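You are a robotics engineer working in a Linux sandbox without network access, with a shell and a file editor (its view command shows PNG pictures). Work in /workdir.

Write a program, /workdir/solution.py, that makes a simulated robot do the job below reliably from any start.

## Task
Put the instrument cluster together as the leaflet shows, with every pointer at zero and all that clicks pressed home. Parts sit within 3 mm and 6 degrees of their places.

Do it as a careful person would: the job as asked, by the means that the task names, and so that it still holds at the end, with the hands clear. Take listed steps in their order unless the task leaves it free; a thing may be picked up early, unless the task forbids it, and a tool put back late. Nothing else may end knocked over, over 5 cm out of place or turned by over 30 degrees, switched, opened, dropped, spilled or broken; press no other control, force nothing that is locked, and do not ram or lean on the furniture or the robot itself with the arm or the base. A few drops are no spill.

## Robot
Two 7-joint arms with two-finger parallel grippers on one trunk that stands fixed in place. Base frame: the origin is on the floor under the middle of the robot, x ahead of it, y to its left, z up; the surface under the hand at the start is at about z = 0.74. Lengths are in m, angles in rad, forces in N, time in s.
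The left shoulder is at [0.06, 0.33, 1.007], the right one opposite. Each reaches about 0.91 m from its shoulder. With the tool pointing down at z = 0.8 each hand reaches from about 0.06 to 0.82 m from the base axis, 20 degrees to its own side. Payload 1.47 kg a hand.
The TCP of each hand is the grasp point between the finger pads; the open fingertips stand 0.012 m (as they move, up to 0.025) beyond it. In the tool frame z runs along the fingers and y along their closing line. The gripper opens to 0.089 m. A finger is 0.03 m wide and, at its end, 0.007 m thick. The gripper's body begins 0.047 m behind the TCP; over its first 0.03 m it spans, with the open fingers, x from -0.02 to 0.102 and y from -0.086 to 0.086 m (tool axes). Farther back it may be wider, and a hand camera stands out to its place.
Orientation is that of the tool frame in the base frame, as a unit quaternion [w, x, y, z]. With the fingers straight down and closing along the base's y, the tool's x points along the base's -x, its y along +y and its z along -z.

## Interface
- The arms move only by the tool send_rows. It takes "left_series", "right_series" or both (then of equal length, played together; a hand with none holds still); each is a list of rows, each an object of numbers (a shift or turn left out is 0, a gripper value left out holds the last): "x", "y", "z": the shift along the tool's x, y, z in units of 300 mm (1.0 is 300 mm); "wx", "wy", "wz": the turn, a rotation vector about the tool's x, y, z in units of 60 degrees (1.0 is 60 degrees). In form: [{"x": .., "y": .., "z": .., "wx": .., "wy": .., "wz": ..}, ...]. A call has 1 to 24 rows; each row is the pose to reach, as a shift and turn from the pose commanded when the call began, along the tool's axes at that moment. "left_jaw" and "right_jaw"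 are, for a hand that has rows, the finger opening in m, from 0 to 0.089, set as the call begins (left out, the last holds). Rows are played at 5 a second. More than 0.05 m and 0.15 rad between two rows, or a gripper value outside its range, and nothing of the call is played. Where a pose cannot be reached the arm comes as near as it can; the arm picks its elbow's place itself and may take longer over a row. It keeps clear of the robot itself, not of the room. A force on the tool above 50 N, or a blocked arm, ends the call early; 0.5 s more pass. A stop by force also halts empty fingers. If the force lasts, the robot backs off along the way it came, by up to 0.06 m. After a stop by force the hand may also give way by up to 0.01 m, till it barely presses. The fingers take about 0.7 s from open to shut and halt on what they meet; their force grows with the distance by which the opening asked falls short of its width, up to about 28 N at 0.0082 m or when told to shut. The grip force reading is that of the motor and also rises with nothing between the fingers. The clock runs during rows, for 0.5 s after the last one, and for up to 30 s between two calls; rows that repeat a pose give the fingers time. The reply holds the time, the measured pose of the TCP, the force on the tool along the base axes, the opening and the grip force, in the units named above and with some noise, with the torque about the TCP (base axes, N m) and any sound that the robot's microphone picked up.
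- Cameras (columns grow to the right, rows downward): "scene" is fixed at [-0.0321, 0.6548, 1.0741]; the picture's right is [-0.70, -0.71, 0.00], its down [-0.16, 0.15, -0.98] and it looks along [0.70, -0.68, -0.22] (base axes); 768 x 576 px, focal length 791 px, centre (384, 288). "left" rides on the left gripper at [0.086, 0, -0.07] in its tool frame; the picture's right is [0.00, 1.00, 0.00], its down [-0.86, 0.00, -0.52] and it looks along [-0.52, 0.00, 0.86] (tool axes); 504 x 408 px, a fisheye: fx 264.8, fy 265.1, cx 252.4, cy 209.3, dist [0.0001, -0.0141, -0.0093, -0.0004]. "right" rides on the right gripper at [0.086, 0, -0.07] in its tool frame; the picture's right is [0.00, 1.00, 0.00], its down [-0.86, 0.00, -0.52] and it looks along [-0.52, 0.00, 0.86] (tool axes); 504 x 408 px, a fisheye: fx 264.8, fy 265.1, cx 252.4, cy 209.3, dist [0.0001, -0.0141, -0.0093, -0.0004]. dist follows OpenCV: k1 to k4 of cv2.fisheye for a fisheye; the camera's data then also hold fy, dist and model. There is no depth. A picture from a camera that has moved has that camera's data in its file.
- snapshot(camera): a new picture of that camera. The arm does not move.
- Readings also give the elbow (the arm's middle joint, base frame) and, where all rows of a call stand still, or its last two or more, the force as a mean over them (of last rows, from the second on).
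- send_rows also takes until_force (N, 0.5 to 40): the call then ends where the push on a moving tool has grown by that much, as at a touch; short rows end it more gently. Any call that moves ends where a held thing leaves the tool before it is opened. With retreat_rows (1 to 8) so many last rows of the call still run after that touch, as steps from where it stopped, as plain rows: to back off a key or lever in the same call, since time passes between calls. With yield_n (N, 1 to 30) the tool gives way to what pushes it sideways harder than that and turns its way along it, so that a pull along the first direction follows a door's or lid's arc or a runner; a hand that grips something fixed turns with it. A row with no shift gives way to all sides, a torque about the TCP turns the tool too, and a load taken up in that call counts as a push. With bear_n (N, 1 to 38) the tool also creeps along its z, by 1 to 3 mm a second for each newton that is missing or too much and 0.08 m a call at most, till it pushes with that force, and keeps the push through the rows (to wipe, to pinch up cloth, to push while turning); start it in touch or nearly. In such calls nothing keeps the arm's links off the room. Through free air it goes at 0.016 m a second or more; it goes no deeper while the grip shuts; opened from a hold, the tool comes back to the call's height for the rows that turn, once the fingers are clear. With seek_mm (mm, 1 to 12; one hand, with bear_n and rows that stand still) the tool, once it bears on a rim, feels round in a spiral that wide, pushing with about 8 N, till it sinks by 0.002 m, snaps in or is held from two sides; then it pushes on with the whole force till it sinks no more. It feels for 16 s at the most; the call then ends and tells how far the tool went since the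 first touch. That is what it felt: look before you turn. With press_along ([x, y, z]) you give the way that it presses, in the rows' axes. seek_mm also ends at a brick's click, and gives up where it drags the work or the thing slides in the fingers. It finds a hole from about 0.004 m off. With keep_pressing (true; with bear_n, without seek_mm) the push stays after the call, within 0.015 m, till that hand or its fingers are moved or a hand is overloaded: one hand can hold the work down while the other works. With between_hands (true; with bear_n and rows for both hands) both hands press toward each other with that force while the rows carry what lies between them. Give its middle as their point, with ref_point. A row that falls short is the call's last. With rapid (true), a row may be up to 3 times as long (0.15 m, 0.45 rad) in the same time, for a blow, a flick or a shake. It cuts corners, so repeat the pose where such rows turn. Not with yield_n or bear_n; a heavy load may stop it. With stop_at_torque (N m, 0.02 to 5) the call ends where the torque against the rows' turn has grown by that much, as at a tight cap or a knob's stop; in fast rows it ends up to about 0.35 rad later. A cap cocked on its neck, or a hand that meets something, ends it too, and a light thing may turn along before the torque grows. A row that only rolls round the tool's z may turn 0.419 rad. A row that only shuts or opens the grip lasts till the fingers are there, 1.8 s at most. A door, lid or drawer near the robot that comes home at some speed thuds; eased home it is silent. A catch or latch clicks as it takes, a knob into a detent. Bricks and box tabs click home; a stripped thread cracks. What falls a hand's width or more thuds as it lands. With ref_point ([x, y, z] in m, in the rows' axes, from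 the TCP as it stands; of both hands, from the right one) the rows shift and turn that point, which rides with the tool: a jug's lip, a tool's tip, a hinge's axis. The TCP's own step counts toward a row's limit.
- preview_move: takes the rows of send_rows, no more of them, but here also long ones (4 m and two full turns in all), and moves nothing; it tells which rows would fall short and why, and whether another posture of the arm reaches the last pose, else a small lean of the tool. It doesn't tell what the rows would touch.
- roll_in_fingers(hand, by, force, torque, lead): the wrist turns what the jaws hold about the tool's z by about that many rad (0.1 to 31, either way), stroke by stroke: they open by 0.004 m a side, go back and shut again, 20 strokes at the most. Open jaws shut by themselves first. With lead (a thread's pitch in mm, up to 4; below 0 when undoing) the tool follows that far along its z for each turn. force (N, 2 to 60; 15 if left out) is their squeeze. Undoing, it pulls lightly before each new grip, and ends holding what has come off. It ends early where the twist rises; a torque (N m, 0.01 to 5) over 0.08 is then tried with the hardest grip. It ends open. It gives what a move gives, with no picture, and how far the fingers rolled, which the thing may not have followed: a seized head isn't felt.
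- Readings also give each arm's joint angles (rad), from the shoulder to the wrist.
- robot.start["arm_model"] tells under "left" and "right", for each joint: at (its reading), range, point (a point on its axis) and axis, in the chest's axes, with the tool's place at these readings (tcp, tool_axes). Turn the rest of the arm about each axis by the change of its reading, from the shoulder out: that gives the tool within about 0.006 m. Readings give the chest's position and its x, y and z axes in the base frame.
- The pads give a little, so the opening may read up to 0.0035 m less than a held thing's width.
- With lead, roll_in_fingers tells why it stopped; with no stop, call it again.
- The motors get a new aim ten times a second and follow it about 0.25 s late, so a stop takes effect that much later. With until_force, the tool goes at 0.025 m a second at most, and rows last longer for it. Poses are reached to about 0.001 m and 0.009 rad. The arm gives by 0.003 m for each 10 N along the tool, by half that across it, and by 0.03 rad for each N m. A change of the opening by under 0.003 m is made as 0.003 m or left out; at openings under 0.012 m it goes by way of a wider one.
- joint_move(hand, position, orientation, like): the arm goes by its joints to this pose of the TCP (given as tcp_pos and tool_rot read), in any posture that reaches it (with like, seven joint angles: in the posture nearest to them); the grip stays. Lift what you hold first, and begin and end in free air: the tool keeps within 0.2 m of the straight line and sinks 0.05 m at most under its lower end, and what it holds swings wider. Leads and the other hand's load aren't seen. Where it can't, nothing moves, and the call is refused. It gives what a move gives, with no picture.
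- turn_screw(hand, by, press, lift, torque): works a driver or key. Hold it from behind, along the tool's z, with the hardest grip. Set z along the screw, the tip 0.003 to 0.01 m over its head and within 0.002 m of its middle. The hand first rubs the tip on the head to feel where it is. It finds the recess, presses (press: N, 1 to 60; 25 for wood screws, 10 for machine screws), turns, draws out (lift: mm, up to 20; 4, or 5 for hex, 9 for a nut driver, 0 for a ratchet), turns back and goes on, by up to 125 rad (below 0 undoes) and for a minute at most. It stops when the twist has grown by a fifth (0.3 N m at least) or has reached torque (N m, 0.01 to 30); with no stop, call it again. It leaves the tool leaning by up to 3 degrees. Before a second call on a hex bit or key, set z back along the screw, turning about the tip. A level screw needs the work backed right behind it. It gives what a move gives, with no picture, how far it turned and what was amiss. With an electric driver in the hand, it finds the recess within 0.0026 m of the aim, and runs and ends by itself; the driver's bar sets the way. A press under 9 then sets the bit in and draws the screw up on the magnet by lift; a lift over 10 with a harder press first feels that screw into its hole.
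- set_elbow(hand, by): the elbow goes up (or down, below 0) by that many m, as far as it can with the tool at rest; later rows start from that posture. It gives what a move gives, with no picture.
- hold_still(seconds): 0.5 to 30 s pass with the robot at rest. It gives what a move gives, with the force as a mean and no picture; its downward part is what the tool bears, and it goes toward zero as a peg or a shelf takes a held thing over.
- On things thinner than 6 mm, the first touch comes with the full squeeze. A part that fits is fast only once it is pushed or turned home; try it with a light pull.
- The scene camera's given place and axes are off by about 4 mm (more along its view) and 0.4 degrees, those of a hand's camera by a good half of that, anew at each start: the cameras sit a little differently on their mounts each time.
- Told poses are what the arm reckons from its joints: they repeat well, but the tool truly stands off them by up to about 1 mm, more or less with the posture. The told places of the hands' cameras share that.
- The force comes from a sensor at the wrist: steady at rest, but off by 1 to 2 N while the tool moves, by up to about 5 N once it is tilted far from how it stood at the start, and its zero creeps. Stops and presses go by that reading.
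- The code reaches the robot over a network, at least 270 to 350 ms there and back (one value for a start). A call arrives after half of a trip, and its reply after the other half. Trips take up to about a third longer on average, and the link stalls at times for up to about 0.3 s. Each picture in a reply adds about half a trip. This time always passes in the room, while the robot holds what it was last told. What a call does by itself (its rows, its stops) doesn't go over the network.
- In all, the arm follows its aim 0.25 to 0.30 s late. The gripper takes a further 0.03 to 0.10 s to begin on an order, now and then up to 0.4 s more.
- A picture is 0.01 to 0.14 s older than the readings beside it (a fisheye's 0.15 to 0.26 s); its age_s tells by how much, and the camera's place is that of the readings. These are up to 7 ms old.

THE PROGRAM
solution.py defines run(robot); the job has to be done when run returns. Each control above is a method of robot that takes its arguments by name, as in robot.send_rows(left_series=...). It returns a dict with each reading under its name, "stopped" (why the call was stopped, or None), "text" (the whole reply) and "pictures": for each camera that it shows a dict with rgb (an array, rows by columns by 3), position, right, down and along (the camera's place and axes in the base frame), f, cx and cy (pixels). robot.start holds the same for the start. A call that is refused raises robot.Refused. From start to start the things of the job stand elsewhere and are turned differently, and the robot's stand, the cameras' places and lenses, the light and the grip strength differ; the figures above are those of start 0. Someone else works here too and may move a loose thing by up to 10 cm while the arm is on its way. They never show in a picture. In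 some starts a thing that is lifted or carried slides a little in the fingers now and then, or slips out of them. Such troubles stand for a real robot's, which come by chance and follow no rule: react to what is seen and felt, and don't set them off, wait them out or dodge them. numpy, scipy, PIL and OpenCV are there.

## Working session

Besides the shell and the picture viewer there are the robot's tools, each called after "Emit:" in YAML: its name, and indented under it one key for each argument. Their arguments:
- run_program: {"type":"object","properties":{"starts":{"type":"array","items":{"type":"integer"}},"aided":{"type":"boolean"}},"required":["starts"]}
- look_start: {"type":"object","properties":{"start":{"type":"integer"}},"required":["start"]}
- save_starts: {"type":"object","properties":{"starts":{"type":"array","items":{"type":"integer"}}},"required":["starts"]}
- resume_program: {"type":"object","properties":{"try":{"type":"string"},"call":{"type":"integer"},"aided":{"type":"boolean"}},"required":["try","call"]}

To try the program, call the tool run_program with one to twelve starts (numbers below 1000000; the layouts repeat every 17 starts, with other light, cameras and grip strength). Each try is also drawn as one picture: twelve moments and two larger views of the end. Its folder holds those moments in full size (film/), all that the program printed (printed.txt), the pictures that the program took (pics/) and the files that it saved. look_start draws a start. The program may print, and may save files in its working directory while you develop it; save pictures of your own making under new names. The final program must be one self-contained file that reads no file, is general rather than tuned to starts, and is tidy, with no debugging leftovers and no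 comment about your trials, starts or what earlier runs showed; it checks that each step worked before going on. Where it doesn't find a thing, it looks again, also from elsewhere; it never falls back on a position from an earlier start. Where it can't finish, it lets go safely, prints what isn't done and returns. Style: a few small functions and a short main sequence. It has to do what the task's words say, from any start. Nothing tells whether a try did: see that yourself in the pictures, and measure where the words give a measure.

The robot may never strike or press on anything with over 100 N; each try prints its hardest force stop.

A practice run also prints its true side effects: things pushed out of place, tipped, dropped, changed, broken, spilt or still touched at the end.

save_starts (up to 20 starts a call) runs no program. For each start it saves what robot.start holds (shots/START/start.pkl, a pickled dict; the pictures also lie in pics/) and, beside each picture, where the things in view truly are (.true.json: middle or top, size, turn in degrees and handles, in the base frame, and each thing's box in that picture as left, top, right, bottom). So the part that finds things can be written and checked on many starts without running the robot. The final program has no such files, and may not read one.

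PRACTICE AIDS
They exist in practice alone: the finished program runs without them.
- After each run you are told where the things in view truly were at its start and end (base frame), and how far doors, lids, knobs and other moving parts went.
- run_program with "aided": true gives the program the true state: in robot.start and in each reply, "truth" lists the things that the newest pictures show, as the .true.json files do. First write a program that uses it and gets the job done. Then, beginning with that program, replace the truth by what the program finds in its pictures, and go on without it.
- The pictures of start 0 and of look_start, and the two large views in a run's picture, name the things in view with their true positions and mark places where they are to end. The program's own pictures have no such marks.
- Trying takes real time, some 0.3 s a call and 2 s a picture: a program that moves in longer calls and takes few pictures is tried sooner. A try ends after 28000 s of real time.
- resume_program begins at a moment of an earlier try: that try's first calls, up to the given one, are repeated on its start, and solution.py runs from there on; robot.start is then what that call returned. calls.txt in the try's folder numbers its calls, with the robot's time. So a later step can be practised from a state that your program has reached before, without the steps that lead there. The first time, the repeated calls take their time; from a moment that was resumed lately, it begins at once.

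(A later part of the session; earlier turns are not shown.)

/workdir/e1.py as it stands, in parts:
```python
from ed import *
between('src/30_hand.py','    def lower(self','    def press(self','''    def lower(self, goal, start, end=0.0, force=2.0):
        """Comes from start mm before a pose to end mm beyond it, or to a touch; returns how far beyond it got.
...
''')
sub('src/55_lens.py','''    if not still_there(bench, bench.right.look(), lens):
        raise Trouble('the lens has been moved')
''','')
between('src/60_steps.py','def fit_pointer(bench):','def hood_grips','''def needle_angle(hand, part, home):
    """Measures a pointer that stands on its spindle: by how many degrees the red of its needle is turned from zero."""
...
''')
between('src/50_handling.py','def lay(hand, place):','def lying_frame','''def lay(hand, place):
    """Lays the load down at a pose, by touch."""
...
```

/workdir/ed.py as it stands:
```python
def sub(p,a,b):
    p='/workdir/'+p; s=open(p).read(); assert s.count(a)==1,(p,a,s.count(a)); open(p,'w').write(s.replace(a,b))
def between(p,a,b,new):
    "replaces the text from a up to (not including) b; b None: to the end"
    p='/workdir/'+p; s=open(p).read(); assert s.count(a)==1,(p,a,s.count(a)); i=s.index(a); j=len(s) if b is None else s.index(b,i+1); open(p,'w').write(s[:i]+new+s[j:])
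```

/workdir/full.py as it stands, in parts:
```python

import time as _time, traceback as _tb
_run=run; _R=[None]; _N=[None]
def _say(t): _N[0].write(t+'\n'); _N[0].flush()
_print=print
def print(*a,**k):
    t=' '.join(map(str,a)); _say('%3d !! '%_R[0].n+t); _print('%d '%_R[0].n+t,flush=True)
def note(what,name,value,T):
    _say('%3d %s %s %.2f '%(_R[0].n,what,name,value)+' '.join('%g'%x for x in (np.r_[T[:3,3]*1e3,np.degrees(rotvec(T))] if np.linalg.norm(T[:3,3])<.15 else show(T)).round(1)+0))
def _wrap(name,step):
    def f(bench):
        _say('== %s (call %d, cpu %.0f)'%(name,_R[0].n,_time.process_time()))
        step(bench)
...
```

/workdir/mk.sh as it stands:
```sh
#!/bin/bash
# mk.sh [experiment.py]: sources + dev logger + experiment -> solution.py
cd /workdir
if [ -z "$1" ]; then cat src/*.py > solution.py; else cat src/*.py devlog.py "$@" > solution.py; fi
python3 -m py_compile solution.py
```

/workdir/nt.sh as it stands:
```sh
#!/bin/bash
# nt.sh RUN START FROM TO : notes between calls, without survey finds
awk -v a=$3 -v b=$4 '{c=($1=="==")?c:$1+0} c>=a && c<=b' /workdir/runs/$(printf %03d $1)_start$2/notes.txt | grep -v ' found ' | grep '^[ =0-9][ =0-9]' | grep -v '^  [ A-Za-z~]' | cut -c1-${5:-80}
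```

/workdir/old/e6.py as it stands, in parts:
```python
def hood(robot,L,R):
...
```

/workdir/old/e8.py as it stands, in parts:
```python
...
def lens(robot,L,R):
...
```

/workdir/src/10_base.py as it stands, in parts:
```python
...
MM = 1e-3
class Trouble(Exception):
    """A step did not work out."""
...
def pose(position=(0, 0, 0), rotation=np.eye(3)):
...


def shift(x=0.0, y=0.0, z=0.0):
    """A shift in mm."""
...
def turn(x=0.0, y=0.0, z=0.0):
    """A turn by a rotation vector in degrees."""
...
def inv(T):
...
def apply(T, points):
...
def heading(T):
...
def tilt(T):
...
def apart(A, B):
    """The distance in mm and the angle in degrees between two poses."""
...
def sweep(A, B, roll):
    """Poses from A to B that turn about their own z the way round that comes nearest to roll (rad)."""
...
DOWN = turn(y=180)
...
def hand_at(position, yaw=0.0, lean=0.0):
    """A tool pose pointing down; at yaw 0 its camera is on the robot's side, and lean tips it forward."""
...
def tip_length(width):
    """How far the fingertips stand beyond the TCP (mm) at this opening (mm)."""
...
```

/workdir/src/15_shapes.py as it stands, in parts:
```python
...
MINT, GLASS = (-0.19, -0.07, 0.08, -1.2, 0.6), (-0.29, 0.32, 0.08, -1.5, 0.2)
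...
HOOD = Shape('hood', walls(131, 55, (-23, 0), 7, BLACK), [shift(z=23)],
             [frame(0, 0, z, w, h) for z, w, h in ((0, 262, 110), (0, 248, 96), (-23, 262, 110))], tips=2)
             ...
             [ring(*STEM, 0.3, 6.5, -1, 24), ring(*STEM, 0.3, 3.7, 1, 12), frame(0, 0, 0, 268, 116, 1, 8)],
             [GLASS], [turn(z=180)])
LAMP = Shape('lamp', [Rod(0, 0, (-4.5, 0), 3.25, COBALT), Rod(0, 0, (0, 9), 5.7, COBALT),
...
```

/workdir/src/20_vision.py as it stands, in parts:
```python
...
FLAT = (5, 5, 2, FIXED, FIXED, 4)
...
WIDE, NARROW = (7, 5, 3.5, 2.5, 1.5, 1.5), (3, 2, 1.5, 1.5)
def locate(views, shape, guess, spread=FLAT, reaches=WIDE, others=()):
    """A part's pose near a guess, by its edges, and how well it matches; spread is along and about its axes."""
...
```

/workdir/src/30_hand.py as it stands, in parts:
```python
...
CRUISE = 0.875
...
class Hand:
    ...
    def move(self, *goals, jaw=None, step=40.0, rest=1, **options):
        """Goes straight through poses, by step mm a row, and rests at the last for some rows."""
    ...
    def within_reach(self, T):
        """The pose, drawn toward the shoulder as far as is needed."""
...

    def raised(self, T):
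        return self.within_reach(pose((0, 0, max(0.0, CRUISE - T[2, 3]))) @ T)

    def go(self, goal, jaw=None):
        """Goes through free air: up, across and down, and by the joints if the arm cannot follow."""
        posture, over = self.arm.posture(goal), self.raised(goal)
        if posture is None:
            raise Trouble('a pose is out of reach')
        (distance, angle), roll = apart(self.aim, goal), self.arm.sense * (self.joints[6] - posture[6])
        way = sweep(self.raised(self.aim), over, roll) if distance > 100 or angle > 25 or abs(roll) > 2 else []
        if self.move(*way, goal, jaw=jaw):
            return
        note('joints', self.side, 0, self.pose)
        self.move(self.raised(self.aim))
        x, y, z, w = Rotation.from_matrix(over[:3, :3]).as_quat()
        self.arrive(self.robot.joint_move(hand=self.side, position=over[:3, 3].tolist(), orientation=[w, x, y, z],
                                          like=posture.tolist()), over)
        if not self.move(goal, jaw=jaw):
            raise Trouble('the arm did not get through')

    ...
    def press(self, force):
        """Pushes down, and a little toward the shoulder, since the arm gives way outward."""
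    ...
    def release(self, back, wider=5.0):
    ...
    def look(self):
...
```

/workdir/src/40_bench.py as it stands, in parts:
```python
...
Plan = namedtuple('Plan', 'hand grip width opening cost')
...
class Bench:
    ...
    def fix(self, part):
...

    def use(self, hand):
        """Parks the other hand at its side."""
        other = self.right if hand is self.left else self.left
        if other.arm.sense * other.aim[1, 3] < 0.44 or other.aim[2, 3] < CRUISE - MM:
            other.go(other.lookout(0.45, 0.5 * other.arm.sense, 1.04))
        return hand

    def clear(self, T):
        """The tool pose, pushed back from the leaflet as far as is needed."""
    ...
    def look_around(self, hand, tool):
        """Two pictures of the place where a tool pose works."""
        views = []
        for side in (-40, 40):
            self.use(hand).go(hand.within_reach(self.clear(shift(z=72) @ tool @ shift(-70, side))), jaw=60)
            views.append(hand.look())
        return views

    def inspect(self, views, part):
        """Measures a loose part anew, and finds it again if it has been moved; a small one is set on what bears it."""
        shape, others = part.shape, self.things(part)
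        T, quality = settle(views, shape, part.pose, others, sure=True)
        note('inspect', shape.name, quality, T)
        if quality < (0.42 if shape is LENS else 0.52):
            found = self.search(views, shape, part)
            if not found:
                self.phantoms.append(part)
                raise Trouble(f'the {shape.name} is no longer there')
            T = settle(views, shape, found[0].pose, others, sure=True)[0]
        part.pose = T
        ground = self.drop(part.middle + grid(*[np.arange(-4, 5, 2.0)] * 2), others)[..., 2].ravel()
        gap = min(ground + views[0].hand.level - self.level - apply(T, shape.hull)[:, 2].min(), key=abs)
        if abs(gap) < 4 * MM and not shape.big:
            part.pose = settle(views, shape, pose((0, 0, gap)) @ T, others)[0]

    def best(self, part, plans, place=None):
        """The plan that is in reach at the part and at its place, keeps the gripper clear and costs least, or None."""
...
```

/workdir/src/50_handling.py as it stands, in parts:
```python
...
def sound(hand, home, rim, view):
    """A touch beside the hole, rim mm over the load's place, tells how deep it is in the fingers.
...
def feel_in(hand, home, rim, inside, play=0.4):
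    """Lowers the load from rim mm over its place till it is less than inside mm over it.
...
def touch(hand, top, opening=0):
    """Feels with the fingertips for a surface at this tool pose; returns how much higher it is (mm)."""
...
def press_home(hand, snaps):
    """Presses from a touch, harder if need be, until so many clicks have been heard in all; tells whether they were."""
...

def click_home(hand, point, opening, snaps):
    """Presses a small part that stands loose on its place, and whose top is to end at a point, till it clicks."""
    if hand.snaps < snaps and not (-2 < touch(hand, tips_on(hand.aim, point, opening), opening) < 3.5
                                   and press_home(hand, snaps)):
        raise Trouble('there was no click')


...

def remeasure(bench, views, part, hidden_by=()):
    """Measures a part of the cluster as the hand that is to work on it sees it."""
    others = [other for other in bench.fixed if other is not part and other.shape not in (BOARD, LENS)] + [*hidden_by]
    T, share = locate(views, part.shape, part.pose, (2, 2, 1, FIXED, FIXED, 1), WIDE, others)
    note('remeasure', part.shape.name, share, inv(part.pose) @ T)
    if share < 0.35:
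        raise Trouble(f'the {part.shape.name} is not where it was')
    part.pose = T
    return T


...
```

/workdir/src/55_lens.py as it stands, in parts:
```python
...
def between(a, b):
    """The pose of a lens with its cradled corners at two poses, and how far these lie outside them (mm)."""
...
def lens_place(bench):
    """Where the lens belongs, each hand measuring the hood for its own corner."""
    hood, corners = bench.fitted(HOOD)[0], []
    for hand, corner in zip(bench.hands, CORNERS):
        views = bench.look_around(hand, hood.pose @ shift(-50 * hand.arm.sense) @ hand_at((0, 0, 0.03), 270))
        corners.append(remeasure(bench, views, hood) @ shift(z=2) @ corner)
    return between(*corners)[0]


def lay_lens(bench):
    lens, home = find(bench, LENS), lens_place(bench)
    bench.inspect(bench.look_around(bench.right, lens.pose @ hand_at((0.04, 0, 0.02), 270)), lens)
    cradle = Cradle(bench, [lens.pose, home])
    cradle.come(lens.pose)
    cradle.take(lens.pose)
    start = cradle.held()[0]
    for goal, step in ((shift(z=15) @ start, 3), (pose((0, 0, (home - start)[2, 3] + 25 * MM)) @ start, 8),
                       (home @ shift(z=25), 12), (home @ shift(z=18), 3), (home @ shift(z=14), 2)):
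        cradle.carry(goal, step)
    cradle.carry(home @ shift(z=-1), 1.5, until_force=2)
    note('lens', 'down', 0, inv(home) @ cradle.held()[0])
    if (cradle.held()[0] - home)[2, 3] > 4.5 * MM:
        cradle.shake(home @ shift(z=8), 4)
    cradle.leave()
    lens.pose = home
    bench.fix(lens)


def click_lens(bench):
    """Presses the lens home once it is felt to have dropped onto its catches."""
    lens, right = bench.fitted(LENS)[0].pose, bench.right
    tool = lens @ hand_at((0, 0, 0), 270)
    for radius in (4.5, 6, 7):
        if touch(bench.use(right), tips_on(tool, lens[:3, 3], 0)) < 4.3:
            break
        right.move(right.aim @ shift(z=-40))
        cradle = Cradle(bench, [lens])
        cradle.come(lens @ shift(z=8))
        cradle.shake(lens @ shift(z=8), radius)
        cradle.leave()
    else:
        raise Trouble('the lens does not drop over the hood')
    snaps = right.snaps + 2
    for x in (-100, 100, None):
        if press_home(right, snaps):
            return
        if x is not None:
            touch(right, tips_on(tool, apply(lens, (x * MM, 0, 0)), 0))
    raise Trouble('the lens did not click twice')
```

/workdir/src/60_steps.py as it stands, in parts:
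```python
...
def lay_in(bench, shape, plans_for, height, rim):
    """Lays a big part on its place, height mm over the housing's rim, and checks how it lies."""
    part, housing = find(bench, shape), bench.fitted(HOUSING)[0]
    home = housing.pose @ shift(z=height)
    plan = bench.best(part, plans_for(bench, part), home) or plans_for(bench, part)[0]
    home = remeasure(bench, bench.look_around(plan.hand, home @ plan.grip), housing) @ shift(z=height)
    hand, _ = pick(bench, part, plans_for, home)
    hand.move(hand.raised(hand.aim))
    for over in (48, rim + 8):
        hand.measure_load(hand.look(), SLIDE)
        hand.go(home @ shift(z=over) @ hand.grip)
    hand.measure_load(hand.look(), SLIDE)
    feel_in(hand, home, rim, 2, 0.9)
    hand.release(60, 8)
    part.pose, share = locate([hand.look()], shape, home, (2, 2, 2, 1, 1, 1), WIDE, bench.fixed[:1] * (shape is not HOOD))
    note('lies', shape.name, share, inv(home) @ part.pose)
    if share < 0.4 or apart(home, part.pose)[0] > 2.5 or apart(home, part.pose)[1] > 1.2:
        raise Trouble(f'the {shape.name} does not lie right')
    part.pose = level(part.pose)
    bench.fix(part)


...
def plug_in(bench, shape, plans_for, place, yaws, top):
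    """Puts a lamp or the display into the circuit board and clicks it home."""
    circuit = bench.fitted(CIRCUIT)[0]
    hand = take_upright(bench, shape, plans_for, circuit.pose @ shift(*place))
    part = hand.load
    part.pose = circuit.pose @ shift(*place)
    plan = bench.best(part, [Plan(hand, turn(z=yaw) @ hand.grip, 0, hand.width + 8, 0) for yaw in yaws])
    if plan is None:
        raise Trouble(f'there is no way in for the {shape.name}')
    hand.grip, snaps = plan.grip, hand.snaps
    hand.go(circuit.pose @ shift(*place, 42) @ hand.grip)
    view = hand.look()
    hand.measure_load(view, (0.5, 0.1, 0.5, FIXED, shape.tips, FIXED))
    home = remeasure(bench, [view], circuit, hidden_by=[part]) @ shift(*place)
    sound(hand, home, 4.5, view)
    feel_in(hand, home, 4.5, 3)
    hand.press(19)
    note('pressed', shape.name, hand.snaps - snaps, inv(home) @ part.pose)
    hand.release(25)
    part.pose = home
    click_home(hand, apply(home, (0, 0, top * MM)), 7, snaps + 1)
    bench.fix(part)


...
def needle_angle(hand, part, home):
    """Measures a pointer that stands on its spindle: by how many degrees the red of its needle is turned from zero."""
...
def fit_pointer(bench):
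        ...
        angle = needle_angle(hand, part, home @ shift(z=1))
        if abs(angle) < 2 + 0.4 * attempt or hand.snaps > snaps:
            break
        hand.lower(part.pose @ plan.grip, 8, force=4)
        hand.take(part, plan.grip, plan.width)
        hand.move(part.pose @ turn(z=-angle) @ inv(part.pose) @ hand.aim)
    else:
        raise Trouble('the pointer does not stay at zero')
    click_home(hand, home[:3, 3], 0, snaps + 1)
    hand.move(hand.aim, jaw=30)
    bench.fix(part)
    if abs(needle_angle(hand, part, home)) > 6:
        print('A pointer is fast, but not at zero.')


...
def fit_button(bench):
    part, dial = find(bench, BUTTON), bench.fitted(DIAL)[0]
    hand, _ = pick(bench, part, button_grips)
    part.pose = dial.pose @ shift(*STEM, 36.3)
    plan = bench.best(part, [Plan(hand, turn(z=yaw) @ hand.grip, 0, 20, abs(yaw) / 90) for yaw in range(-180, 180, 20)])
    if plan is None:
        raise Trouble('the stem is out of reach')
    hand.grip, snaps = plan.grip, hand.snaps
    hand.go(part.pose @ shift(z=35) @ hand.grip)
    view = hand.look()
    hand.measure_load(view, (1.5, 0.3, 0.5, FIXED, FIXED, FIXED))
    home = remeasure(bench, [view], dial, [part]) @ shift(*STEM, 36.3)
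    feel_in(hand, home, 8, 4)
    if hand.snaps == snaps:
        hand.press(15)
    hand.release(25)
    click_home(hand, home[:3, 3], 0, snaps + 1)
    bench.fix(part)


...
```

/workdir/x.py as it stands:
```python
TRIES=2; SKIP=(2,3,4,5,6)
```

View /workdir/v/a.png

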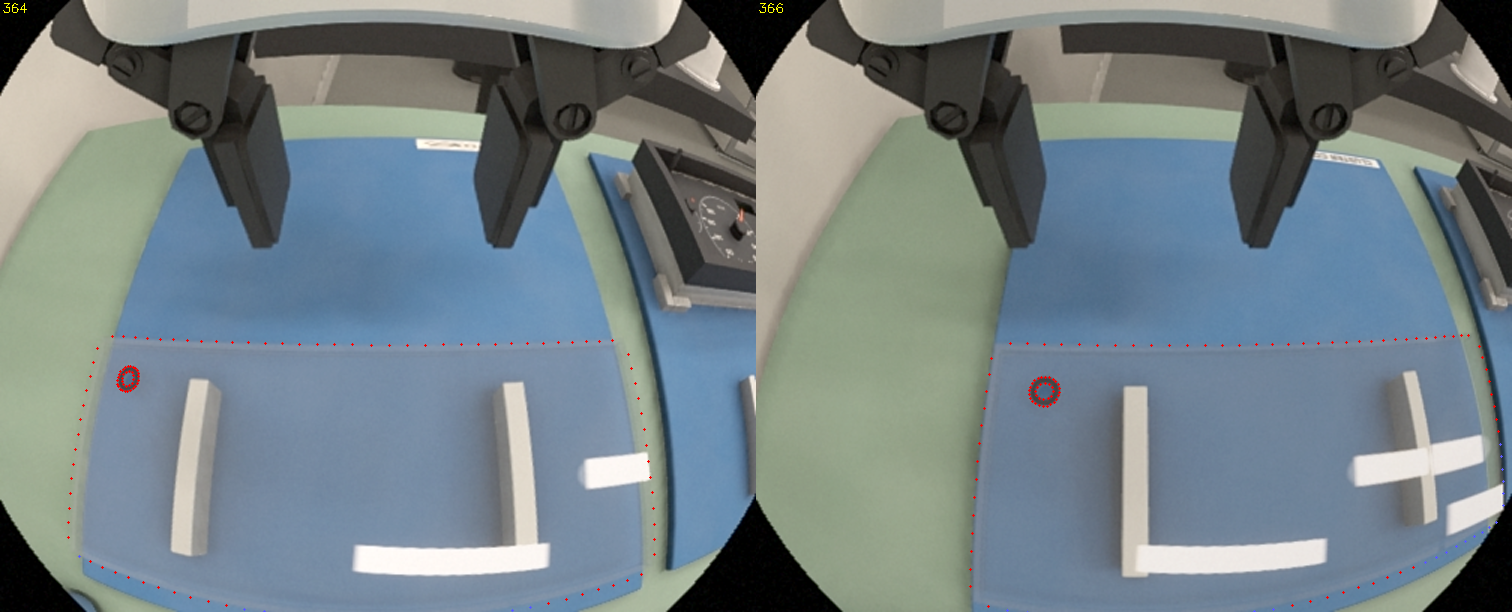

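```bash
cd /workdir && cat > e2.py <<'E'
from ed import *
sub('src/15_shapes.py',"[GLASS], [turn(z=180)])","[GLASS], [turn(z=180), *(shift(x) @ turn(z=yaw) for x in (-12, 12) for yaw in (0, 180))])")
between('src/30_hand.py','    def raised(self','        if self.move(*way','''    def raised(self, T, height=CRUISE):
        return self.within_reach(pose((0, 0, max(0.0, height - T[2, 3]))) @ T)

    def go(self, goal, jaw=None):
        """Goes through free air: up, across and down, and by the joints if the arm cannot follow."""
        posture, over = self.arm.posture(goal), self.raised(goal)
        if posture is None:
            raise Trouble('a pose is out of reach')
        (distance, angle), roll = apart(self.aim, goal), self.arm.sense * (self.joints[6] - posture[6])
        way = [self.raised(self.aim, goal[2, 3]), self.raised(goal, self.aim[2, 3])]
        if distance > 100 or angle > 25 or abs(roll) > 2:
            way = sweep(self.raised(self.aim), over, roll)
''')
sub('src/40_bench.py',"self.use(hand).go(hand.within_reach(self.clear(shift(z=72) @ tool @ shift(-70, side))), jaw=60)",
 "self.use(hand).go(hand.raised(self.clear(shift(z=72) @ tool @ shift(-70, side)), 0.85), jaw=60)")
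sub('src/40_bench.py','''    def use(self, hand):
        """Parks the other hand at its side."""
        other = self.right if hand is self.left else self.left
''','''    def other(self, hand):
        return self.right if hand is self.left else self.left

    def use(self, hand):
        """Parks the other hand at its side."""
        other = self.other(hand)
''')
sub('src/40_bench.py','''    def inspect(self''','''    def overlook(self, hand, T):
        """Two pictures of a big part from above."""
        return self.look_around(hand, T @ hand_at((0, 0, 0.03), 270 - 180 * (T[0, 1] < 0)))

    def inspect(self''')
between('src/50_handling.py','def click_home(','def remeasure','''def click_home(bench, hand, part, top, opening):
    """Presses a small part that stands loose on its place till it clicks, by a hand that can stand upright over it."""
    tools = [tips_on((0, 0, top * MM), heading(inv(part.pose) @ hand.aim @ DOWN) + yaw, opening) for yaw in (0, 180)]
    plan = bench.best(part, [Plan(presser, tool, 0, opening, 20 * rank + 10 * k) for k, tool in enumerate(tools)
                             for rank, presser in enumerate((hand, bench.other(hand)))])
    if plan is None:
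        raise Trouble(f'the {part.shape.name} cannot be pressed')
    if plan.hand is not hand:
        hand = bench.use(plan.hand)
        part.pose = locate(bench.look_around(hand, part.pose @ plan.grip), part.shape, part.pose, FLAT)[0]
    snaps = hand.snaps + 1
    if not (-3.5 < touch(hand, part.pose @ plan.grip, opening) < 3.5 and press_home(hand, snaps)):
        raise Trouble(f'the {part.shape.name} did not click')
    return hand


def tips_on(point, yaw, opening=0):
    """An upright tool pose with the fingertips on a point."""
    return hand_at(point, yaw) @ shift(z=-tip_length(opening))


''')
sub('src/55_lens.py',"bench.look_around(hand, hood.pose @ shift(-50 * hand.arm.sense) @ hand_at((0, 0, 0.03), 270))","bench.overlook(hand, hood.pose @ shift(-50 * hand.arm.sense))")
sub('src/55_lens.py',"bench.look_around(bench.right, lens.pose @ hand_at((0.04, 0, 0.02), 270))","bench.overlook(bench.right, lens.pose @ shift(40))")
sub('src/55_lens.py',"    tool = lens @ hand_at((0, 0, 0), 270)\n","")
sub('src/55_lens.py',"tips_on(tool, lens[:3, 3], 0)","lens @ tips_on((0, 0, 0), 270)")
sub('src/55_lens.py',"tips_on(tool, apply(lens, (x * MM, 0, 0)), 0)","lens @ tips_on((x * MM, 0, 0), 270)")
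sub('src/60_steps.py',"locate([hand.look()], shape, home, (2, 2, 2, 1, 1, 1), WIDE, bench.fixed[:1] * (shape is not HOOD))",
 "locate(bench.overlook(hand, home), shape, home, (2, 2, 2, 1, 1, 1), WIDE, [housing])")
sub('src/60_steps.py',"apart(home, part.pose)[0] > 2.5 or apart(home, part.pose)[1] > 1.2","apart(home, part.pose)[0] > 3.5 or tilt(part.pose) > 1.5")
sub('src/60_steps.py',"    click_home(hand, apply(home, (0, 0, top * MM)), 7, snaps + 1)\n","    if hand.snaps == snaps:\n        click_home(bench, hand, part, top, 7)\n")
sub('src/60_steps.py',"    click_home(hand, home[:3, 3], 0, snaps + 1)\n    hand.move(hand.aim, jaw=30)\n    bench.fix(part)\n    if abs(needle_angle(hand, part, home)) > 6:",
 "    if hand.snaps == snaps:\n        hand = click_home(bench, hand, part, -1, 0)\n    hand.move(hand.aim, jaw=30)\n    bench.fix(part)\n    if abs(needle_angle(hand, part, pose(part.pose[:3, 3], home[:3, :3]))) > 6:")
sub('src/60_steps.py',"""    feel_in(hand, home, 8, 4)
    if hand.snaps == snaps:
        hand.press(15)
    hand.release(25)
    click_home(hand, home[:3, 3], 0, snaps + 1)
""","""    sound(hand, home, 5, view)
    feel_in(hand, home, 5, 3.5)
    if hand.snaps == snaps:
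        hand.press(15)
    hand.release(25)
    part.pose = home
    if hand.snaps == snaps:
        click_home(bench, hand, part, 0, 0)
""")
sub('src/60_steps.py',"36.3))\n    plan","36.8))\n    plan"); sub('src/60_steps.py',"36.3)\n    sound","36.8)\n    sound")
E
python3 e2.py && echo "TRIES=3" > x.py && ./mk.sh full.py x.py && sed -n '/def gap(self, points)/,/^$/p' src/15_shapes.py | head -8
```

```text
Traceback (most recent call last):
  File "/workdir/e2.py", line 80, in <module>
    sub('src/60_steps.py',"36.3))\n    plan","36.8))\n    plan"); sub('src/60_steps.py',"36.3)\n    sound","36.8)\n    sound")
    ~~~^^^^^^^^^^^^^^^^^^^^^^^^^^^^^^^^^^^^^^^^^^^^^^^^^^^^^^^^^
  File "/workdir/ed.py", line 2, in sub
    p='/workdir/'+p; s=open(p).read(); assert s.count(a)==1,(p,a,s.count(a)); open(p,'w').write(s.replace(a,b))
                                              ^^^^^^^^^^^^^
AssertionError: ('/workdir/src/60_steps.py', '36.3))\n    plan', 0)
```

```bash
cd /workdir && sed -i 's/36\.3/36.8/g' src/60_steps.py && python3 - <<'E'
from ed import *
between('src/50_handling.py','    tools = [tips_on','    if plan is None:\n        raise Trouble(f\'the {part.shape.name} cannot be pressed','''    yaw = heading(inv(part.pose) @ hand.aim @ DOWN)
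    plan = bench.best(part, [Plan(presser, tips_on((0, 0, top * MM), yaw + more, opening), 0, opening, cost + more / 30)
                             for presser, cost in ((hand, 0), (bench.other(hand), 20)) for more in range(0, 360, 90)])
''')
E
echo "TRIES=3" > x.py && ./mk.sh full.py x.py
```

```text
(no output)
```

Emit:
run_program:
  starts: [0,1,2,3,4,5,6,7]
  aided: true

```text
start 0: the program ran to its end; ended at 1383 s after 535 calls; force stops 0; side effects: ic lamp3 on the floor; picture: runs/026_start0/film.png
truly, at the start (base frame, m): cluster circuit board middle [0.653, -0.08, 0.786], turned -90.0 degrees; dial plate middle [0.653, 0.205, 0.763], turned -90.0 degrees; blue dial lamp middle [0.532, 0.091, 0.754], turned -98.0 degrees; blue dial lamp middle [0.734, 0.271, 0.746], turned -10.0 degrees; mileage display middle [0.534, 0.339, 0.756], turned 18.0 degrees; long orange pointer middle [0.494, 0.129, 0.759], turned -90.0 degrees; long orange pointer middle [0.494, 0.237, 0.759], turned -90.0 degrees; short orange pointer middle [0.5, 0.177, 0.759], turned -90.0 degrees; short orange pointer middle [0.5, 0.285, 0.759], turned -90.0 degrees; black cluster hood middle [0.487, -0.408, 0.759], turned -96.0 degrees; clear cluster lens middle [0.634, -0.424, 0.763], turned -96.0 degrees; red trip button middle [0.42, -0.009, 0.754], turned -32.0 degrees; cluster housing middle [0.503, -0.08, 0.763], turned -90.0 degrees; wide blue kit board middle [0.565, 0.058, 0.75], turned -90.0 degrees; small blue kit board middle [0.554, -0.415, 0.753], turned -96.0 degrees
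truly, at the end (base frame, m): cluster circuit board middle [0.502, -0.079, 0.782], turned -90.0 degrees; dial plate middle [0.653, -0.079, 0.763], turned -90.0 degrees; blue dial lamp middle [0.473, 0.0, 0.763], turned -5.0 degrees; blue dial lamp middle [0.529, -0.099, 0.763], turned 56.0 degrees; blue dial lamp middle [0.529, -0.057, 0.763], turned 100.0 degrees; mileage display middle [0.469, -0.079, 0.763], turned -90.0 degrees; long orange pointer middle [0.494, 0.129, 0.759], turned -90.0 degrees; long orange pointer middle [0.494, 0.237, 0.759], turned -90.0 degrees; short orange pointer middle [0.5, 0.177, 0.759], turned -90.0 degrees; short orange pointer middle [0.5, 0.285, 0.759], turned -90.0 degrees; black cluster hood middle [0.487, -0.408, 0.759], turned -96.0 degrees; clear cluster lens middle [0.634, -0.424, 0.763], turned -96.0 degrees; red trip button middle [0.42, -0.009, 0.754], turned -32.0 degrees; small blue kit board middle [0.554, -0.415, 0.753], turned -96.0 degrees; return label middle [0.75, 0.66, 0.815], turned -90.0 degrees
189 lamp: the lamp left the fingers
387 lamp: no lamp is to be seen
478 lamp: no lamp is to be seen
531 lamp: it found no way there; nothing moved
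535 Not done: lamp, dial plate, pointer, pointer, pointer, pointer, hood, lens, catches of the lens, button
535 cpu 578

start 1: the program ran to its end; ended at 1992 s after 861 calls; force stops 2, the hardest at 50 N; side effects: ic lamp4 on the floor; picture: runs/026_start1/film.png
truly, at the start (base frame, m): cluster circuit board middle [0.653, 0.02, 0.786], turned -90.0 degrees; dial plate middle [0.727, 0.319, 0.759], turned 1.0 degrees; blue dial lamp middle [0.553, 0.2, 0.754], turned 11.0 degrees; blue dial lamp middle [0.528, 0.296, 0.754], turned -91.0 degrees; blue dial lamp middle [0.446, 0.245, 0.754], turned -42.0 degrees; blue dial lamp middle [0.413, 0.266, 0.754], turned -146.0 degrees; mileage display middle [0.601, 0.409, 0.756], turned -105.0 degrees; long orange pointer middle [0.494, 0.229, 0.759], turned -90.0 degrees; long orange pointer middle [0.494, 0.337, 0.759], turned -90.0 degrees; short orange pointer middle [0.5, 0.277, 0.759], turned -90.0 degrees; short orange pointer middle [0.5, 0.385, 0.759], turned -90.0 degrees; black cluster hood middle [0.504, -0.302, 0.759], turned -97.0 degrees; clear cluster lens middle [0.651, -0.32, 0.763], turned -97.0 degrees; red trip button middle [0.404, 0.079, 0.746], turned 120.0 degrees; wide blue kit board middle [0.565, 0.158, 0.75], turned -90.0 degrees; cluster housing middle [0.503, 0.02, 0.763], turned -90.0 degrees
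truly, at the end (base frame, m): cluster circuit board middle [0.503, 0.021, 0.782], turned -90.0 degrees; dial plate middle [0.655, 0.02, 0.763], turned 90.0 degrees; blue dial lamp middle [0.53, 0.0, 0.763], turned 30.0 degrees; blue dial lamp middle [0.502, -0.293, 0.758], turned 129.0 degrees; blue dial lamp middle [0.53, 0.042, 0.763], turned 167.0 degrees; mileage display middle [0.47, 0.021, 0.763], turned -89.0 degrees; long orange pointer middle [0.494, 0.229, 0.759], turned -90.0 degrees; long orange pointer middle [0.494, 0.337, 0.759], turned -90.0 degrees; short orange pointer middle [0.5, 0.277, 0.759], turned -90.0 degrees; short orange pointer middle [0.5, 0.385, 0.759], turned -90.0 degrees; black cluster hood middle [0.504, -0.302, 0.759], turned -97.0 degrees; clear cluster lens middle [0.651, -0.32, 0.763], turned -97.0 degrees; red trip button middle [0.404, 0.079, 0.746], turned 120.0 degrees; small blue kit board middle [0.572, -0.311, 0.753], turned -97.0 degrees; return label middle [0.75, 0.76, 0.815], turned -90.0 degrees; label feeder middle [0.776, 0.76, 0.777], turned -90.0 degrees
178 lamp: the fingers missed the lamp
223 lamp: the fingers missed the lamp
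406 lamp: the lamp did not go in
531 lamp: the lamp did not go in
538 the arm did not get through
683 lamp: no lamp is to be seen
771 lamp: no lamp is to be seen
859 lamp: no lamp is to be seen
861 Not done: lamp, lamp, dial plate, pointer, pointer, pointer, pointer, hood, lens, catches of the lens, button
861 cpu 703

start 2: the program ran to its end; ended at 987 s after 426 calls; force stops 0; side effects: ic board on the floor; ic lamp1 on the floor; ic lamp2 on the floor; ic display on the floor; picture: runs/026_start2/film.png
truly, at the start (base frame, m): cluster circuit board middle [0.703, -0.03, 0.786], turned -90.0 degrees; dial plate middle [0.75, 0.304, 0.759], turned 15.0 degrees; blue dial lamp middle [0.582, 0.306, 0.754], turned -21.0 degrees; blue dial lamp middle [0.481, 0.053, 0.754], turned -37.0 degrees; blue dial lamp middle [0.484, 0.154, 0.754], turned -111.0 degrees; blue dial lamp middle [0.427, 0.247, 0.746], turned -124.0 degrees; mileage display middle [0.505, 0.378, 0.756], turned -51.0 degrees; long orange pointer middle [0.544, 0.179, 0.759], turned -90.0 degrees; long orange pointer middle [0.544, 0.287, 0.759], turned -90.0 degrees; short orange pointer middle [0.55, 0.227, 0.759], turned -90.0 degrees; short orange pointer middle [0.55, 0.335, 0.759], turned -90.0 degrees; black cluster hood middle [0.545, -0.377, 0.759], turned -80.0 degrees; clear cluster lens middle [0.691, -0.352, 0.763], turned -80.0 degrees; red trip button middle [0.627, 0.141, 0.754], turned 156.0 degrees; cluster housing middle [0.553, -0.03, 0.763], turned -90.0 degrees; wide blue kit board middle [0.615, 0.108, 0.75], turned -90.0 degrees
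truly, at the end (base frame, m): cluster circuit board middle [0.162, -0.428, 0.029], turned 178.0 degrees; dial plate middle [0.75, 0.304, 0.759], turned 15.0 degrees; blue dial lamp middle [0.182, -0.455, 0.01], turned 48.0 degrees; blue dial lamp middle [0.14, -0.454, 0.01], turned -51.0 degrees; blue dial lamp middle [0.546, -0.393, 0.754], turned -160.0 degrees; blue dial lamp middle [0.548, -0.371, 0.758], turned 139.0 degrees; mileage display middle [0.163, -0.395, 0.01], turned 179.0 degrees; long orange pointer middle [0.544, 0.179, 0.759], turned -90.0 degrees; long orange pointer middle [0.544, 0.287, 0.759], turned -90.0 degrees; short orange pointer middle [0.55, 0.227, 0.759], turned -90.0 degrees; short orange pointer middle [0.55, 0.335, 0.759], turned -90.0 degrees; black cluster hood middle [0.545, -0.377, 0.759], turned -80.0 degrees; clear cluster lens middle [0.691, -0.352, 0.763], turned -80.0 degrees; red trip button middle [0.627, 0.141, 0.754], turned 156.0 degrees; small blue kit board middle [0.612, -0.366, 0.753], turned -80.0 degrees
150 lamp: it found no way there; nothing moved
309 lamp: there is no way in for the lamp
368 lamp: the lamp does not keep its place
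423 lamp: the lamp does not keep its place
426 Not done: lamp, lamp, dial plate, pointer, pointer, pointer, pointer, hood, lens, catches of the lens, button
426 cpu 184

start 3: the program ran to its end; ended at 878 s after 383 calls; force stops 0; side effects: none; picture: runs/026_start3/film.png
truly, at the start (base frame, m): cluster circuit board middle [0.603, 0.02, 0.786], turned -90.0 degrees; dial plate middle [0.603, 0.305, 0.763], turned -90.0 degrees; blue dial lamp middle [0.486, 0.197, 0.754], turned -3.0 degrees; blue dial lamp middle [0.706, 0.236, 0.746], turned -56.0 degrees; blue dial lamp middle [0.534, 0.293, 0.754], turned -40.0 degrees; blue dial lamp middle [0.53, 0.054, 0.754], turned 32.0 degrees; mileage display middle [0.416, 0.402, 0.756], turned -61.0 degrees; long orange pointer middle [0.444, 0.229, 0.759], turned -90.0 degrees; long orange pointer middle [0.444, 0.337, 0.759], turned -90.0 degrees; short orange pointer middle [0.45, 0.277, 0.759], turned -90.0 degrees; short orange pointer middle [0.45, 0.385, 0.759], turned -90.0 degrees; black cluster hood middle [0.447, -0.323, 0.759], turned -86.0 degrees; clear cluster lens middle [0.594, -0.313, 0.763], turned -86.0 degrees; red trip button middle [0.68, 0.147, 0.746], turned -93.0 degrees; wide blue kit board middle [0.515, 0.158, 0.75], turned -90.0 degrees; cluster housing middle [0.453, 0.02, 0.763], turned -90.0 degrees
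truly, at the end (base frame, m): cluster circuit board middle [0.452, 0.02, 0.782], turned -90.0 degrees; dial plate middle [0.613, 0.231, 0.763], turned -90.0 degrees; blue dial lamp middle [0.479, -0.001, 0.763], turned 137.0 degrees; blue dial lamp middle [0.423, 0.099, 0.763], turned -167.0 degrees; blue dial lamp middle [0.479, 0.041, 0.763], turned -176.0 degrees; blue dial lamp middle [0.444, -0.29, 0.754], turned 165.0 degrees; mileage display middle [0.419, 0.02, 0.763], turned -90.0 degrees; long orange pointer middle [0.444, 0.229, 0.759], turned -90.0 degrees; long orange pointer middle [0.444, 0.337, 0.759], turned -90.0 degrees; short orange pointer middle [0.45, 0.277, 0.759], turned -90.0 degrees; short orange pointer middle [0.45, 0.385, 0.759], turned -90.0 degrees; black cluster hood middle [0.447, -0.323, 0.759], turned -86.0 degrees; clear cluster lens middle [0.594, -0.313, 0.763], turned -86.0 degrees; small blue kit board middle [0.514, -0.319, 0.753], turned -86.0 degrees; wide blue kit board middle [0.515, 0.158, 0.75], turned -90.0 degrees
292 lamp: there is no way in for the lamp
326 lamp: the fingers missed the lamp
380 lamp: the lamp does not keep its place
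383 Not done: lamp, dial plate, pointer, pointer, pointer, pointer, hood, lens, catches of the lens, button
383 cpu 154

start 4: the program ran to its end; ended at 1206 s after 599 calls; force stops 0; side effects: none; picture: runs/026_start4/film.png
truly, at the start (base frame, m): cluster circuit board middle [0.703, 0.02, 0.786], turned -90.0 degrees; dial plate middle [0.703, 0.305, 0.763], turned -90.0 degrees; blue dial lamp middle [0.476, 0.053, 0.754], turned -38.0 degrees; blue dial lamp middle [0.478, 0.093, 0.754], turned -58.0 degrees; blue dial lamp middle [0.485, 0.311, 0.754], turned -98.0 degrees; blue dial lamp middle [0.798, 0.331, 0.746], turned -56.0 degrees; mileage display middle [0.474, 0.391, 0.756], turned 120.0 degrees; long orange pointer middle [0.544, 0.229, 0.759], turned -90.0 degrees; long orange pointer middle [0.544, 0.337, 0.759], turned -90.0 degrees; short orange pointer middle [0.55, 0.277, 0.759], turned -90.0 degrees; short orange pointer middle [0.55, 0.385, 0.759], turned -90.0 degrees; black cluster hood middle [0.543, -0.327, 0.759], turned -81.0 degrees; clear cluster lens middle [0.69, -0.305, 0.763], turned -81.0 degrees; red trip button middle [0.619, 0.177, 0.754], turned 83.0 degrees; cluster housing middle [0.553, 0.02, 0.763], turned -90.0 degrees; wide blue kit board middle [0.615, 0.158, 0.75], turned -90.0 degrees
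truly, at the end (base frame, m): cluster circuit board middle [0.553, 0.02, 0.782], turned -90.0 degrees; dial plate middle [0.553, 0.02, 0.773], turned -90.0 degrees; mileage display middle [0.52, 0.02, 0.763], turned -90.0 degrees; long orange pointer middle [0.551, -0.019, 0.783], turned -90.0 degrees; long orange pointer middle [0.55, 0.077, 0.783], turned -89.0 degrees; short orange pointer middle [0.549, -0.082, 0.783], turned -91.0 degrees; short orange pointer middle [0.548, 0.128, 0.783], turned -90.0 degrees; black cluster hood middle [0.553, 0.021, 0.785], turned -90.0 degrees; clear cluster lens middle [0.69, -0.305, 0.763], turned -81.0 degrees; red trip button middle [0.619, 0.177, 0.754], turned 83.0 degrees; small blue kit board middle [0.611, -0.317, 0.753], turned -81.0 degrees
534 lens: a pose is out of reach
565 lens: a pose is out of reach
596 lens: a pose is out of reach
599 Not done: lens, catches of the lens, button
599 cpu 121

start 5: the program ran to its end; ended at 764 s after 345 calls; force stops 0; side effects: none; picture: runs/026_start5/film.png
truly, at the start (base frame, m): cluster circuit board middle [0.603, 0.02, 0.786], turned -90.0 degrees; dial plate middle [0.603, 0.305, 0.763], turned -90.0 degrees; blue dial lamp middle [0.73, 0.283, 0.746], turned 31.0 degrees; blue dial lamp middle [0.474, 0.171, 0.754], turned -160.0 degrees; blue dial lamp middle [0.698, 0.108, 0.746], turned -13.0 degrees; blue dial lamp middle [0.681, 0.237, 0.746], turned 9.0 degrees; mileage display middle [0.424, 0.42, 0.756], turned -160.0 degrees; long orange pointer middle [0.444, 0.229, 0.759], turned -90.0 degrees; long orange pointer middle [0.444, 0.337, 0.759], turned -90.0 degrees; short orange pointer middle [0.45, 0.277, 0.759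], turned -90.0 degrees; short orange pointer middle [0.45, 0.385, 0.759], turned -90.0 degrees; black cluster hood middle [0.416, -0.316, 0.759], turned -87.0 degrees; clear cluster lens middle [0.618, -0.308, 0.763], turned -89.0 degrees; red trip button middle [0.385, 0.286, 0.754], turned 159.0 degrees; cluster housing middle [0.453, 0.02, 0.763], turned -90.0 degrees; small blue kit board middle [0.538, -0.309, 0.753], turned -89.0 degrees
truly, at the end (base frame, m): cluster circuit board middle [0.452, 0.021, 0.782], turned -90.0 degrees; dial plate middle [0.603, 0.305, 0.763], turned -90.0 degrees; blue dial lamp middle [0.73, 0.283, 0.746], turned 31.0 degrees; blue dial lamp middle [0.474, 0.17, 0.754], turned -88.0 degrees; blue dial lamp middle [0.698, 0.108, 0.746], turned -13.0 degrees; blue dial lamp middle [0.681, 0.237, 0.746], turned 9.0 degrees; mileage display middle [0.516, -0.258, 0.756], turned 46.0 degrees; long orange pointer middle [0.444, 0.229, 0.759], turned -90.0 degrees; long orange pointer middle [0.444, 0.337, 0.759], turned -90.0 degrees; short orange pointer middle [0.45, 0.277, 0.759], turned -90.0 degrees; short orange pointer middle [0.45, 0.385, 0.759], turned -90.0 degrees; black cluster hood middle [0.416, -0.316, 0.759], turned -87.0 degrees; clear cluster lens middle [0.618, -0.308, 0.763], turned -89.0 degrees; red trip button middle [0.385, 0.286, 0.754], turned 159.0 degrees; small blue kit board middle [0.538, -0.309, 0.753], turned -89.0 degrees; wide blue kit board middle [0.515, 0.158, 0.75], turned -90.0 degrees
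170 display: the display did not go in
258 display: the display could not be stood up
342 display: the display could not be stood up
345 Not done: display, lamp, lamp, lamp, lamp, dial plate, pointer, pointer, pointer, pointer, hood, lens, catches of the lens, button
345 cpu 184

start 6: the program ran to its end; ended at 397 s after 147 calls; force stops 0; side effects: none; picture: runs/026_start6/film.png
truly, at the start (base frame, m): cluster circuit board middle [0.553, -0.08, 0.786], turned -90.0 degrees; dial plate middle [0.606, 0.267, 0.759], turned 42.0 degrees; blue dial lamp middle [0.648, -0.036, 0.746], turned 150.0 degrees; blue dial lamp middle [0.351, 0.262, 0.754], turned 19.0 degrees; blue dial lamp middle [0.315, 0.168, 0.754], turned -71.0 degrees; blue dial lamp middle [0.633, 0.082, 0.746], turned 62.0 degrees; mileage display middle [0.397, 0.317, 0.756], turned -164.0 degrees; long orange pointer middle [0.394, 0.129, 0.759], turned -90.0 degrees; long orange pointer middle [0.394, 0.237, 0.759], turned -90.0 degrees; short orange pointer middle [0.4, 0.177, 0.759], turned -90.0 degrees; short orange pointer middle [0.4, 0.285, 0.759], turned -90.0 degrees; black cluster hood middle [0.334, -0.46, 0.758], turned 87.0 degrees; clear cluster lens middle [0.545, -0.385, 0.763], turned -90.0 degrees; red trip button middle [0.34, 0.083, 0.754], turned 104.0 degrees; wide blue kit board middle [0.465, 0.058, 0.75], turned -90.0 degrees; cluster housing middle [0.403, -0.08, 0.763], turned -90.0 degrees
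truly, at the end (base frame, m): cluster circuit board middle [0.402, -0.079, 0.782], turned -90.0 degrees; dial plate middle [0.606, 0.267, 0.759], turned 42.0 degrees; blue dial lamp middle [0.648, -0.036, 0.746], turned 150.0 degrees; blue dial lamp middle [0.352, 0.262, 0.754], turned 13.0 degrees; blue dial lamp middle [0.315, 0.168, 0.754], turned -71.0 degrees; blue dial lamp middle [0.633, 0.082, 0.746], turned 62.0 degrees; mileage display middle [0.369, -0.079, 0.763], turned -90.0 degrees; long orange pointer middle [0.394, 0.129, 0.759], turned -90.0 degrees; long orange pointer middle [0.394, 0.237, 0.759], turned -90.0 degrees; short orange pointer middle [0.4, 0.177, 0.759], turned -90.0 degrees; short orange pointer middle [0.4, 0.285, 0.759], turned -90.0 degrees; black cluster hood middle [0.334, -0.46, 0.758], turned 87.0 degrees; clear cluster lens middle [0.545, -0.385, 0.763], turned -90.0 degrees; red trip button middle [0.34, 0.083, 0.754], turned 104.0 degrees; small blue kit board middle [0.465, -0.385, 0.753], turned -90.0 degrees
109 lamp: a pose is out of reach
126 lamp: a pose is out of reach
144 lamp: a pose is out of reach
147 Not done: lamp, lamp, lamp, lamp, dial plate, pointer, pointer, pointer, pointer, hood, lens, catches of the lens, button
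147 cpu 159

start 7: the program ran to its end; ended at 896 s after 384 calls; force stops 0; side effects: none; picture: runs/026_start7/film.png
truly, at the start (base frame, m): cluster circuit board middle [0.603, -0.08, 0.786], turned -90.0 degrees; dial plate middle [0.684, 0.259, 0.759], turned 20.0 degrees; blue dial lamp middle [0.372, 0.037, 0.754], turned -124.0 degrees; blue dial lamp middle [0.648, 0.112, 0.754], turned -91.0 degrees; blue dial lamp middle [0.37, 0.085, 0.754], turned -8.0 degrees; blue dial lamp middle [0.413, 0.289, 0.754], turned 3.0 degrees; mileage display middle [0.465, 0.349, 0.754], turned -112.0 degrees; long orange pointer middle [0.444, 0.129, 0.759], turned -90.0 degrees; long orange pointer middle [0.444, 0.237, 0.759], turned -90.0 degrees; short orange pointer middle [0.45, 0.177, 0.759], turned -90.0 degrees; short orange pointer middle [0.45, 0.285, 0.759], turned -90.0 degrees; black cluster hood middle [0.424, -0.519, 0.759], turned 88.0 degrees; clear cluster lens middle [0.593, -0.403, 0.763], turned -81.0 degrees; red trip button middle [0.494, 0.102, 0.754], turned 171.0 degrees; cluster housing middle [0.453, -0.08, 0.763], turned -90.0 degrees; wide blue kit board middle [0.515, 0.058, 0.75], turned -90.0 degrees
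truly, at the end (base frame, m): cluster circuit board middle [0.453, -0.079, 0.782], turned -90.0 degrees; dial plate middle [0.685, 0.259, 0.759], turned 20.0 degrees; blue dial lamp middle [0.48, -0.1, 0.763], turned 160.0 degrees; blue dial lamp middle [0.424, 0.0, 0.763], turned 29.0 degrees; blue dial lamp middle [0.48, -0.058, 0.763], turned -2.0 degrees; blue dial lamp middle [0.463, -0.348, 0.754], turned -132.0 degrees; mileage display middle [0.42, -0.079, 0.763], turned -90.0 degrees; long orange pointer middle [0.444, 0.129, 0.759], turned -90.0 degrees; long orange pointer middle [0.444, 0.237, 0.759], turned -90.0 degrees; short orange pointer middle [0.45, 0.177, 0.759], turned -90.0 degrees; short orange pointer middle [0.45, 0.285, 0.759], turned -90.0 degrees; black cluster hood middle [0.424, -0.519, 0.759], turned 88.0 degrees; clear cluster lens middle [0.593, -0.403, 0.763], turned -81.0 degrees; red trip button middle [0.494, 0.102, 0.754], turned 171.0 degrees; small blue kit board middle [0.514, -0.416, 0.753], turned -81.0 degrees; return label middle [0.7, 0.66, 0.815], turned -90.0 degrees
251 lamp: the fingers missed the lamp
294 lamp: there is no way in for the lamp
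381 lamp: the lamp does not keep its place
384 Not done: lamp, dial plate, pointer, pointer, pointer, pointer, hood, lens, catches of the lens, button
384 cpu 202
```

```bash
cd /workdir; echo "--0"; ./nt.sh 26 0 56 192 90; echo "--6"; ./nt.sh 26 6 95 112 90;  echo "--4"; ./nt.sh 26 4 515 536 90
```

```text
--0
 56 in hand circuit board 0.77 0.7 0.3 -0.8 -0.2 0.1 -0.2
 59 over  20.02 0.4 0.4 19.8 0.2 0.3 0.3
 60 in hand circuit board 0.82 -0.6 -0.3 0.7 0.2 -0.2 0.1
 63 over  20.62 -0.1 0.5 20.8 0 -0.2 0.2
 64 in hand circuit board 0.71 0.3 0.1 -0.3 -0.1 -0.1 -0.1
 67 over  20.11 -0.2 -0.1 20 -0.1 0.1 -0.2
 68 in hand circuit board 0.71 0.4 0.1 -0.5 -0.1 -0.4 -0.1
 71 over  1.19 -0.2 -0.6 1.2 0.2 0 -0.1
 78 lies circuit board 0.81 -0.1 -0.4 -0.3 -0.3 -0.1 -0.1
== display (call 78, cpu 77)
 78 plan left 2.20 529.6 353.2 776 -72.3 178.8
 83 inspect display 0.75 532.5 344.9 754.8 17.1 89.5
 83 plan left 2.20 529.6 354.2 776 -72.9 178.9
 85 still display 0.56 -0.4 0.1 0.6 0 -0.2 0
 95 hand-over display 0.84 -0.4 -1.3 -0.7 0 0.4 0
103 plan right 1.36 474.8 -78.6 791.6 179.7 180
106 in hand display 0.98 1.4 0 0.4 0 -3.1 0
106 remeasure circuit board 0.95 0.1 0.2 -0.3 0 0 -0.1
109 touch display 0.34 476.3 -74.5 795.8 179.7 177
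112 over  1.91 -0.2 0.1 1.9 0.1 0 0
114 pressed display 1.00 0.6 -0.2 1.1 0.2 0 0.1
== lamp (call 116, cpu 79)
116 plan left 63.19 746 270.2 767.6 179.8 180
123 inspect lamp 0.74 733.5 266.1 745 171 90
123 plan left 61.87 743.8 269.6 767.6 171.5 180
127 still lamp 0.71 0.1 0 -0.6 0 -0.5 0
137 plan left 2.93 465.6 409 767.2 -44.8 179.8
141 inspect lamp 0.78 476.7 397.7 745.4 43.8 89.8
141 plan left 2.93 464.9 409.8 767.4 -46.3 179.8
143 still lamp 0.70 0 0 1.4 0 1.1 0
153 hand-over lamp 0.61 1 0.9 -1.5 0 0 0
161 plan right 6.61 529.9 -58.2 784.9 -150.4 180
164 in hand lamp 0.57 -0.1 -0.1 0.1 0 0 0
164 remeasure circuit board 0.87 1 -0.1 0.2 0 0 0.1
167 touch lamp 0.61 527 -55.8 789.1 -150.2 179.8
170 over  1.70 -0.3 0.5 1.7 0.1 0 0
172 pressed lamp 1.00 0 -0.3 -0.1 -0.2 0.3 -0.1
== lamp (call 174, cpu 81)
174 plan left 69.64 738.7 201.9 767.5 -0.2 180
180 inspect lamp 0.73 732.1 198.5 746 -149.6 90
180 plan left 69.28 740.7 204.3 767.6 -170.2 180
183 still lamp 0.59 -0.3 0 -0.2 0 -0.9 0
189 !! lamp: the lamp left the fingers
== lamp (call 192, cpu 84)
--6
 97 in hand display 0.87 0 0 0.2 0 -0.3 0
 97 remeasure circuit board 0.93 -0.2 0.3 -0.3 0 0 -0.2
100 touch display 0.01 374.6 -75.2 794.3 -179.9 179.4
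103 over  1.30 0.2 -0.2 1.3 0 0.2 -0.2
105 pressed display 1.00 0.1 0.1 0.2 0.2 0.1 -0.1
== lamp (call 107, cpu 88)
107 plan left 2.93 294.5 161.6 775.4 19.6 180
109 !! lamp: a pose is out of reach
== lamp (call 111, cpu 88)
--4
520 lies hood 0.99 -0.1 0.1 -1.1 0.2 0 -0.1
== lens (call 520, cpu 99)
525 remeasure hood 0.94 0.5 -1 -1.5 0 0 0.1
530 remeasure hood 1.00 -0.1 0.9 1.1 0 0 -0.1
534 inspect lens 0.56 690.6 -304.8 768.3 -81.4 0
534 !! lens: a pose is out of reach
== lens (call 537, cpu 100)
```

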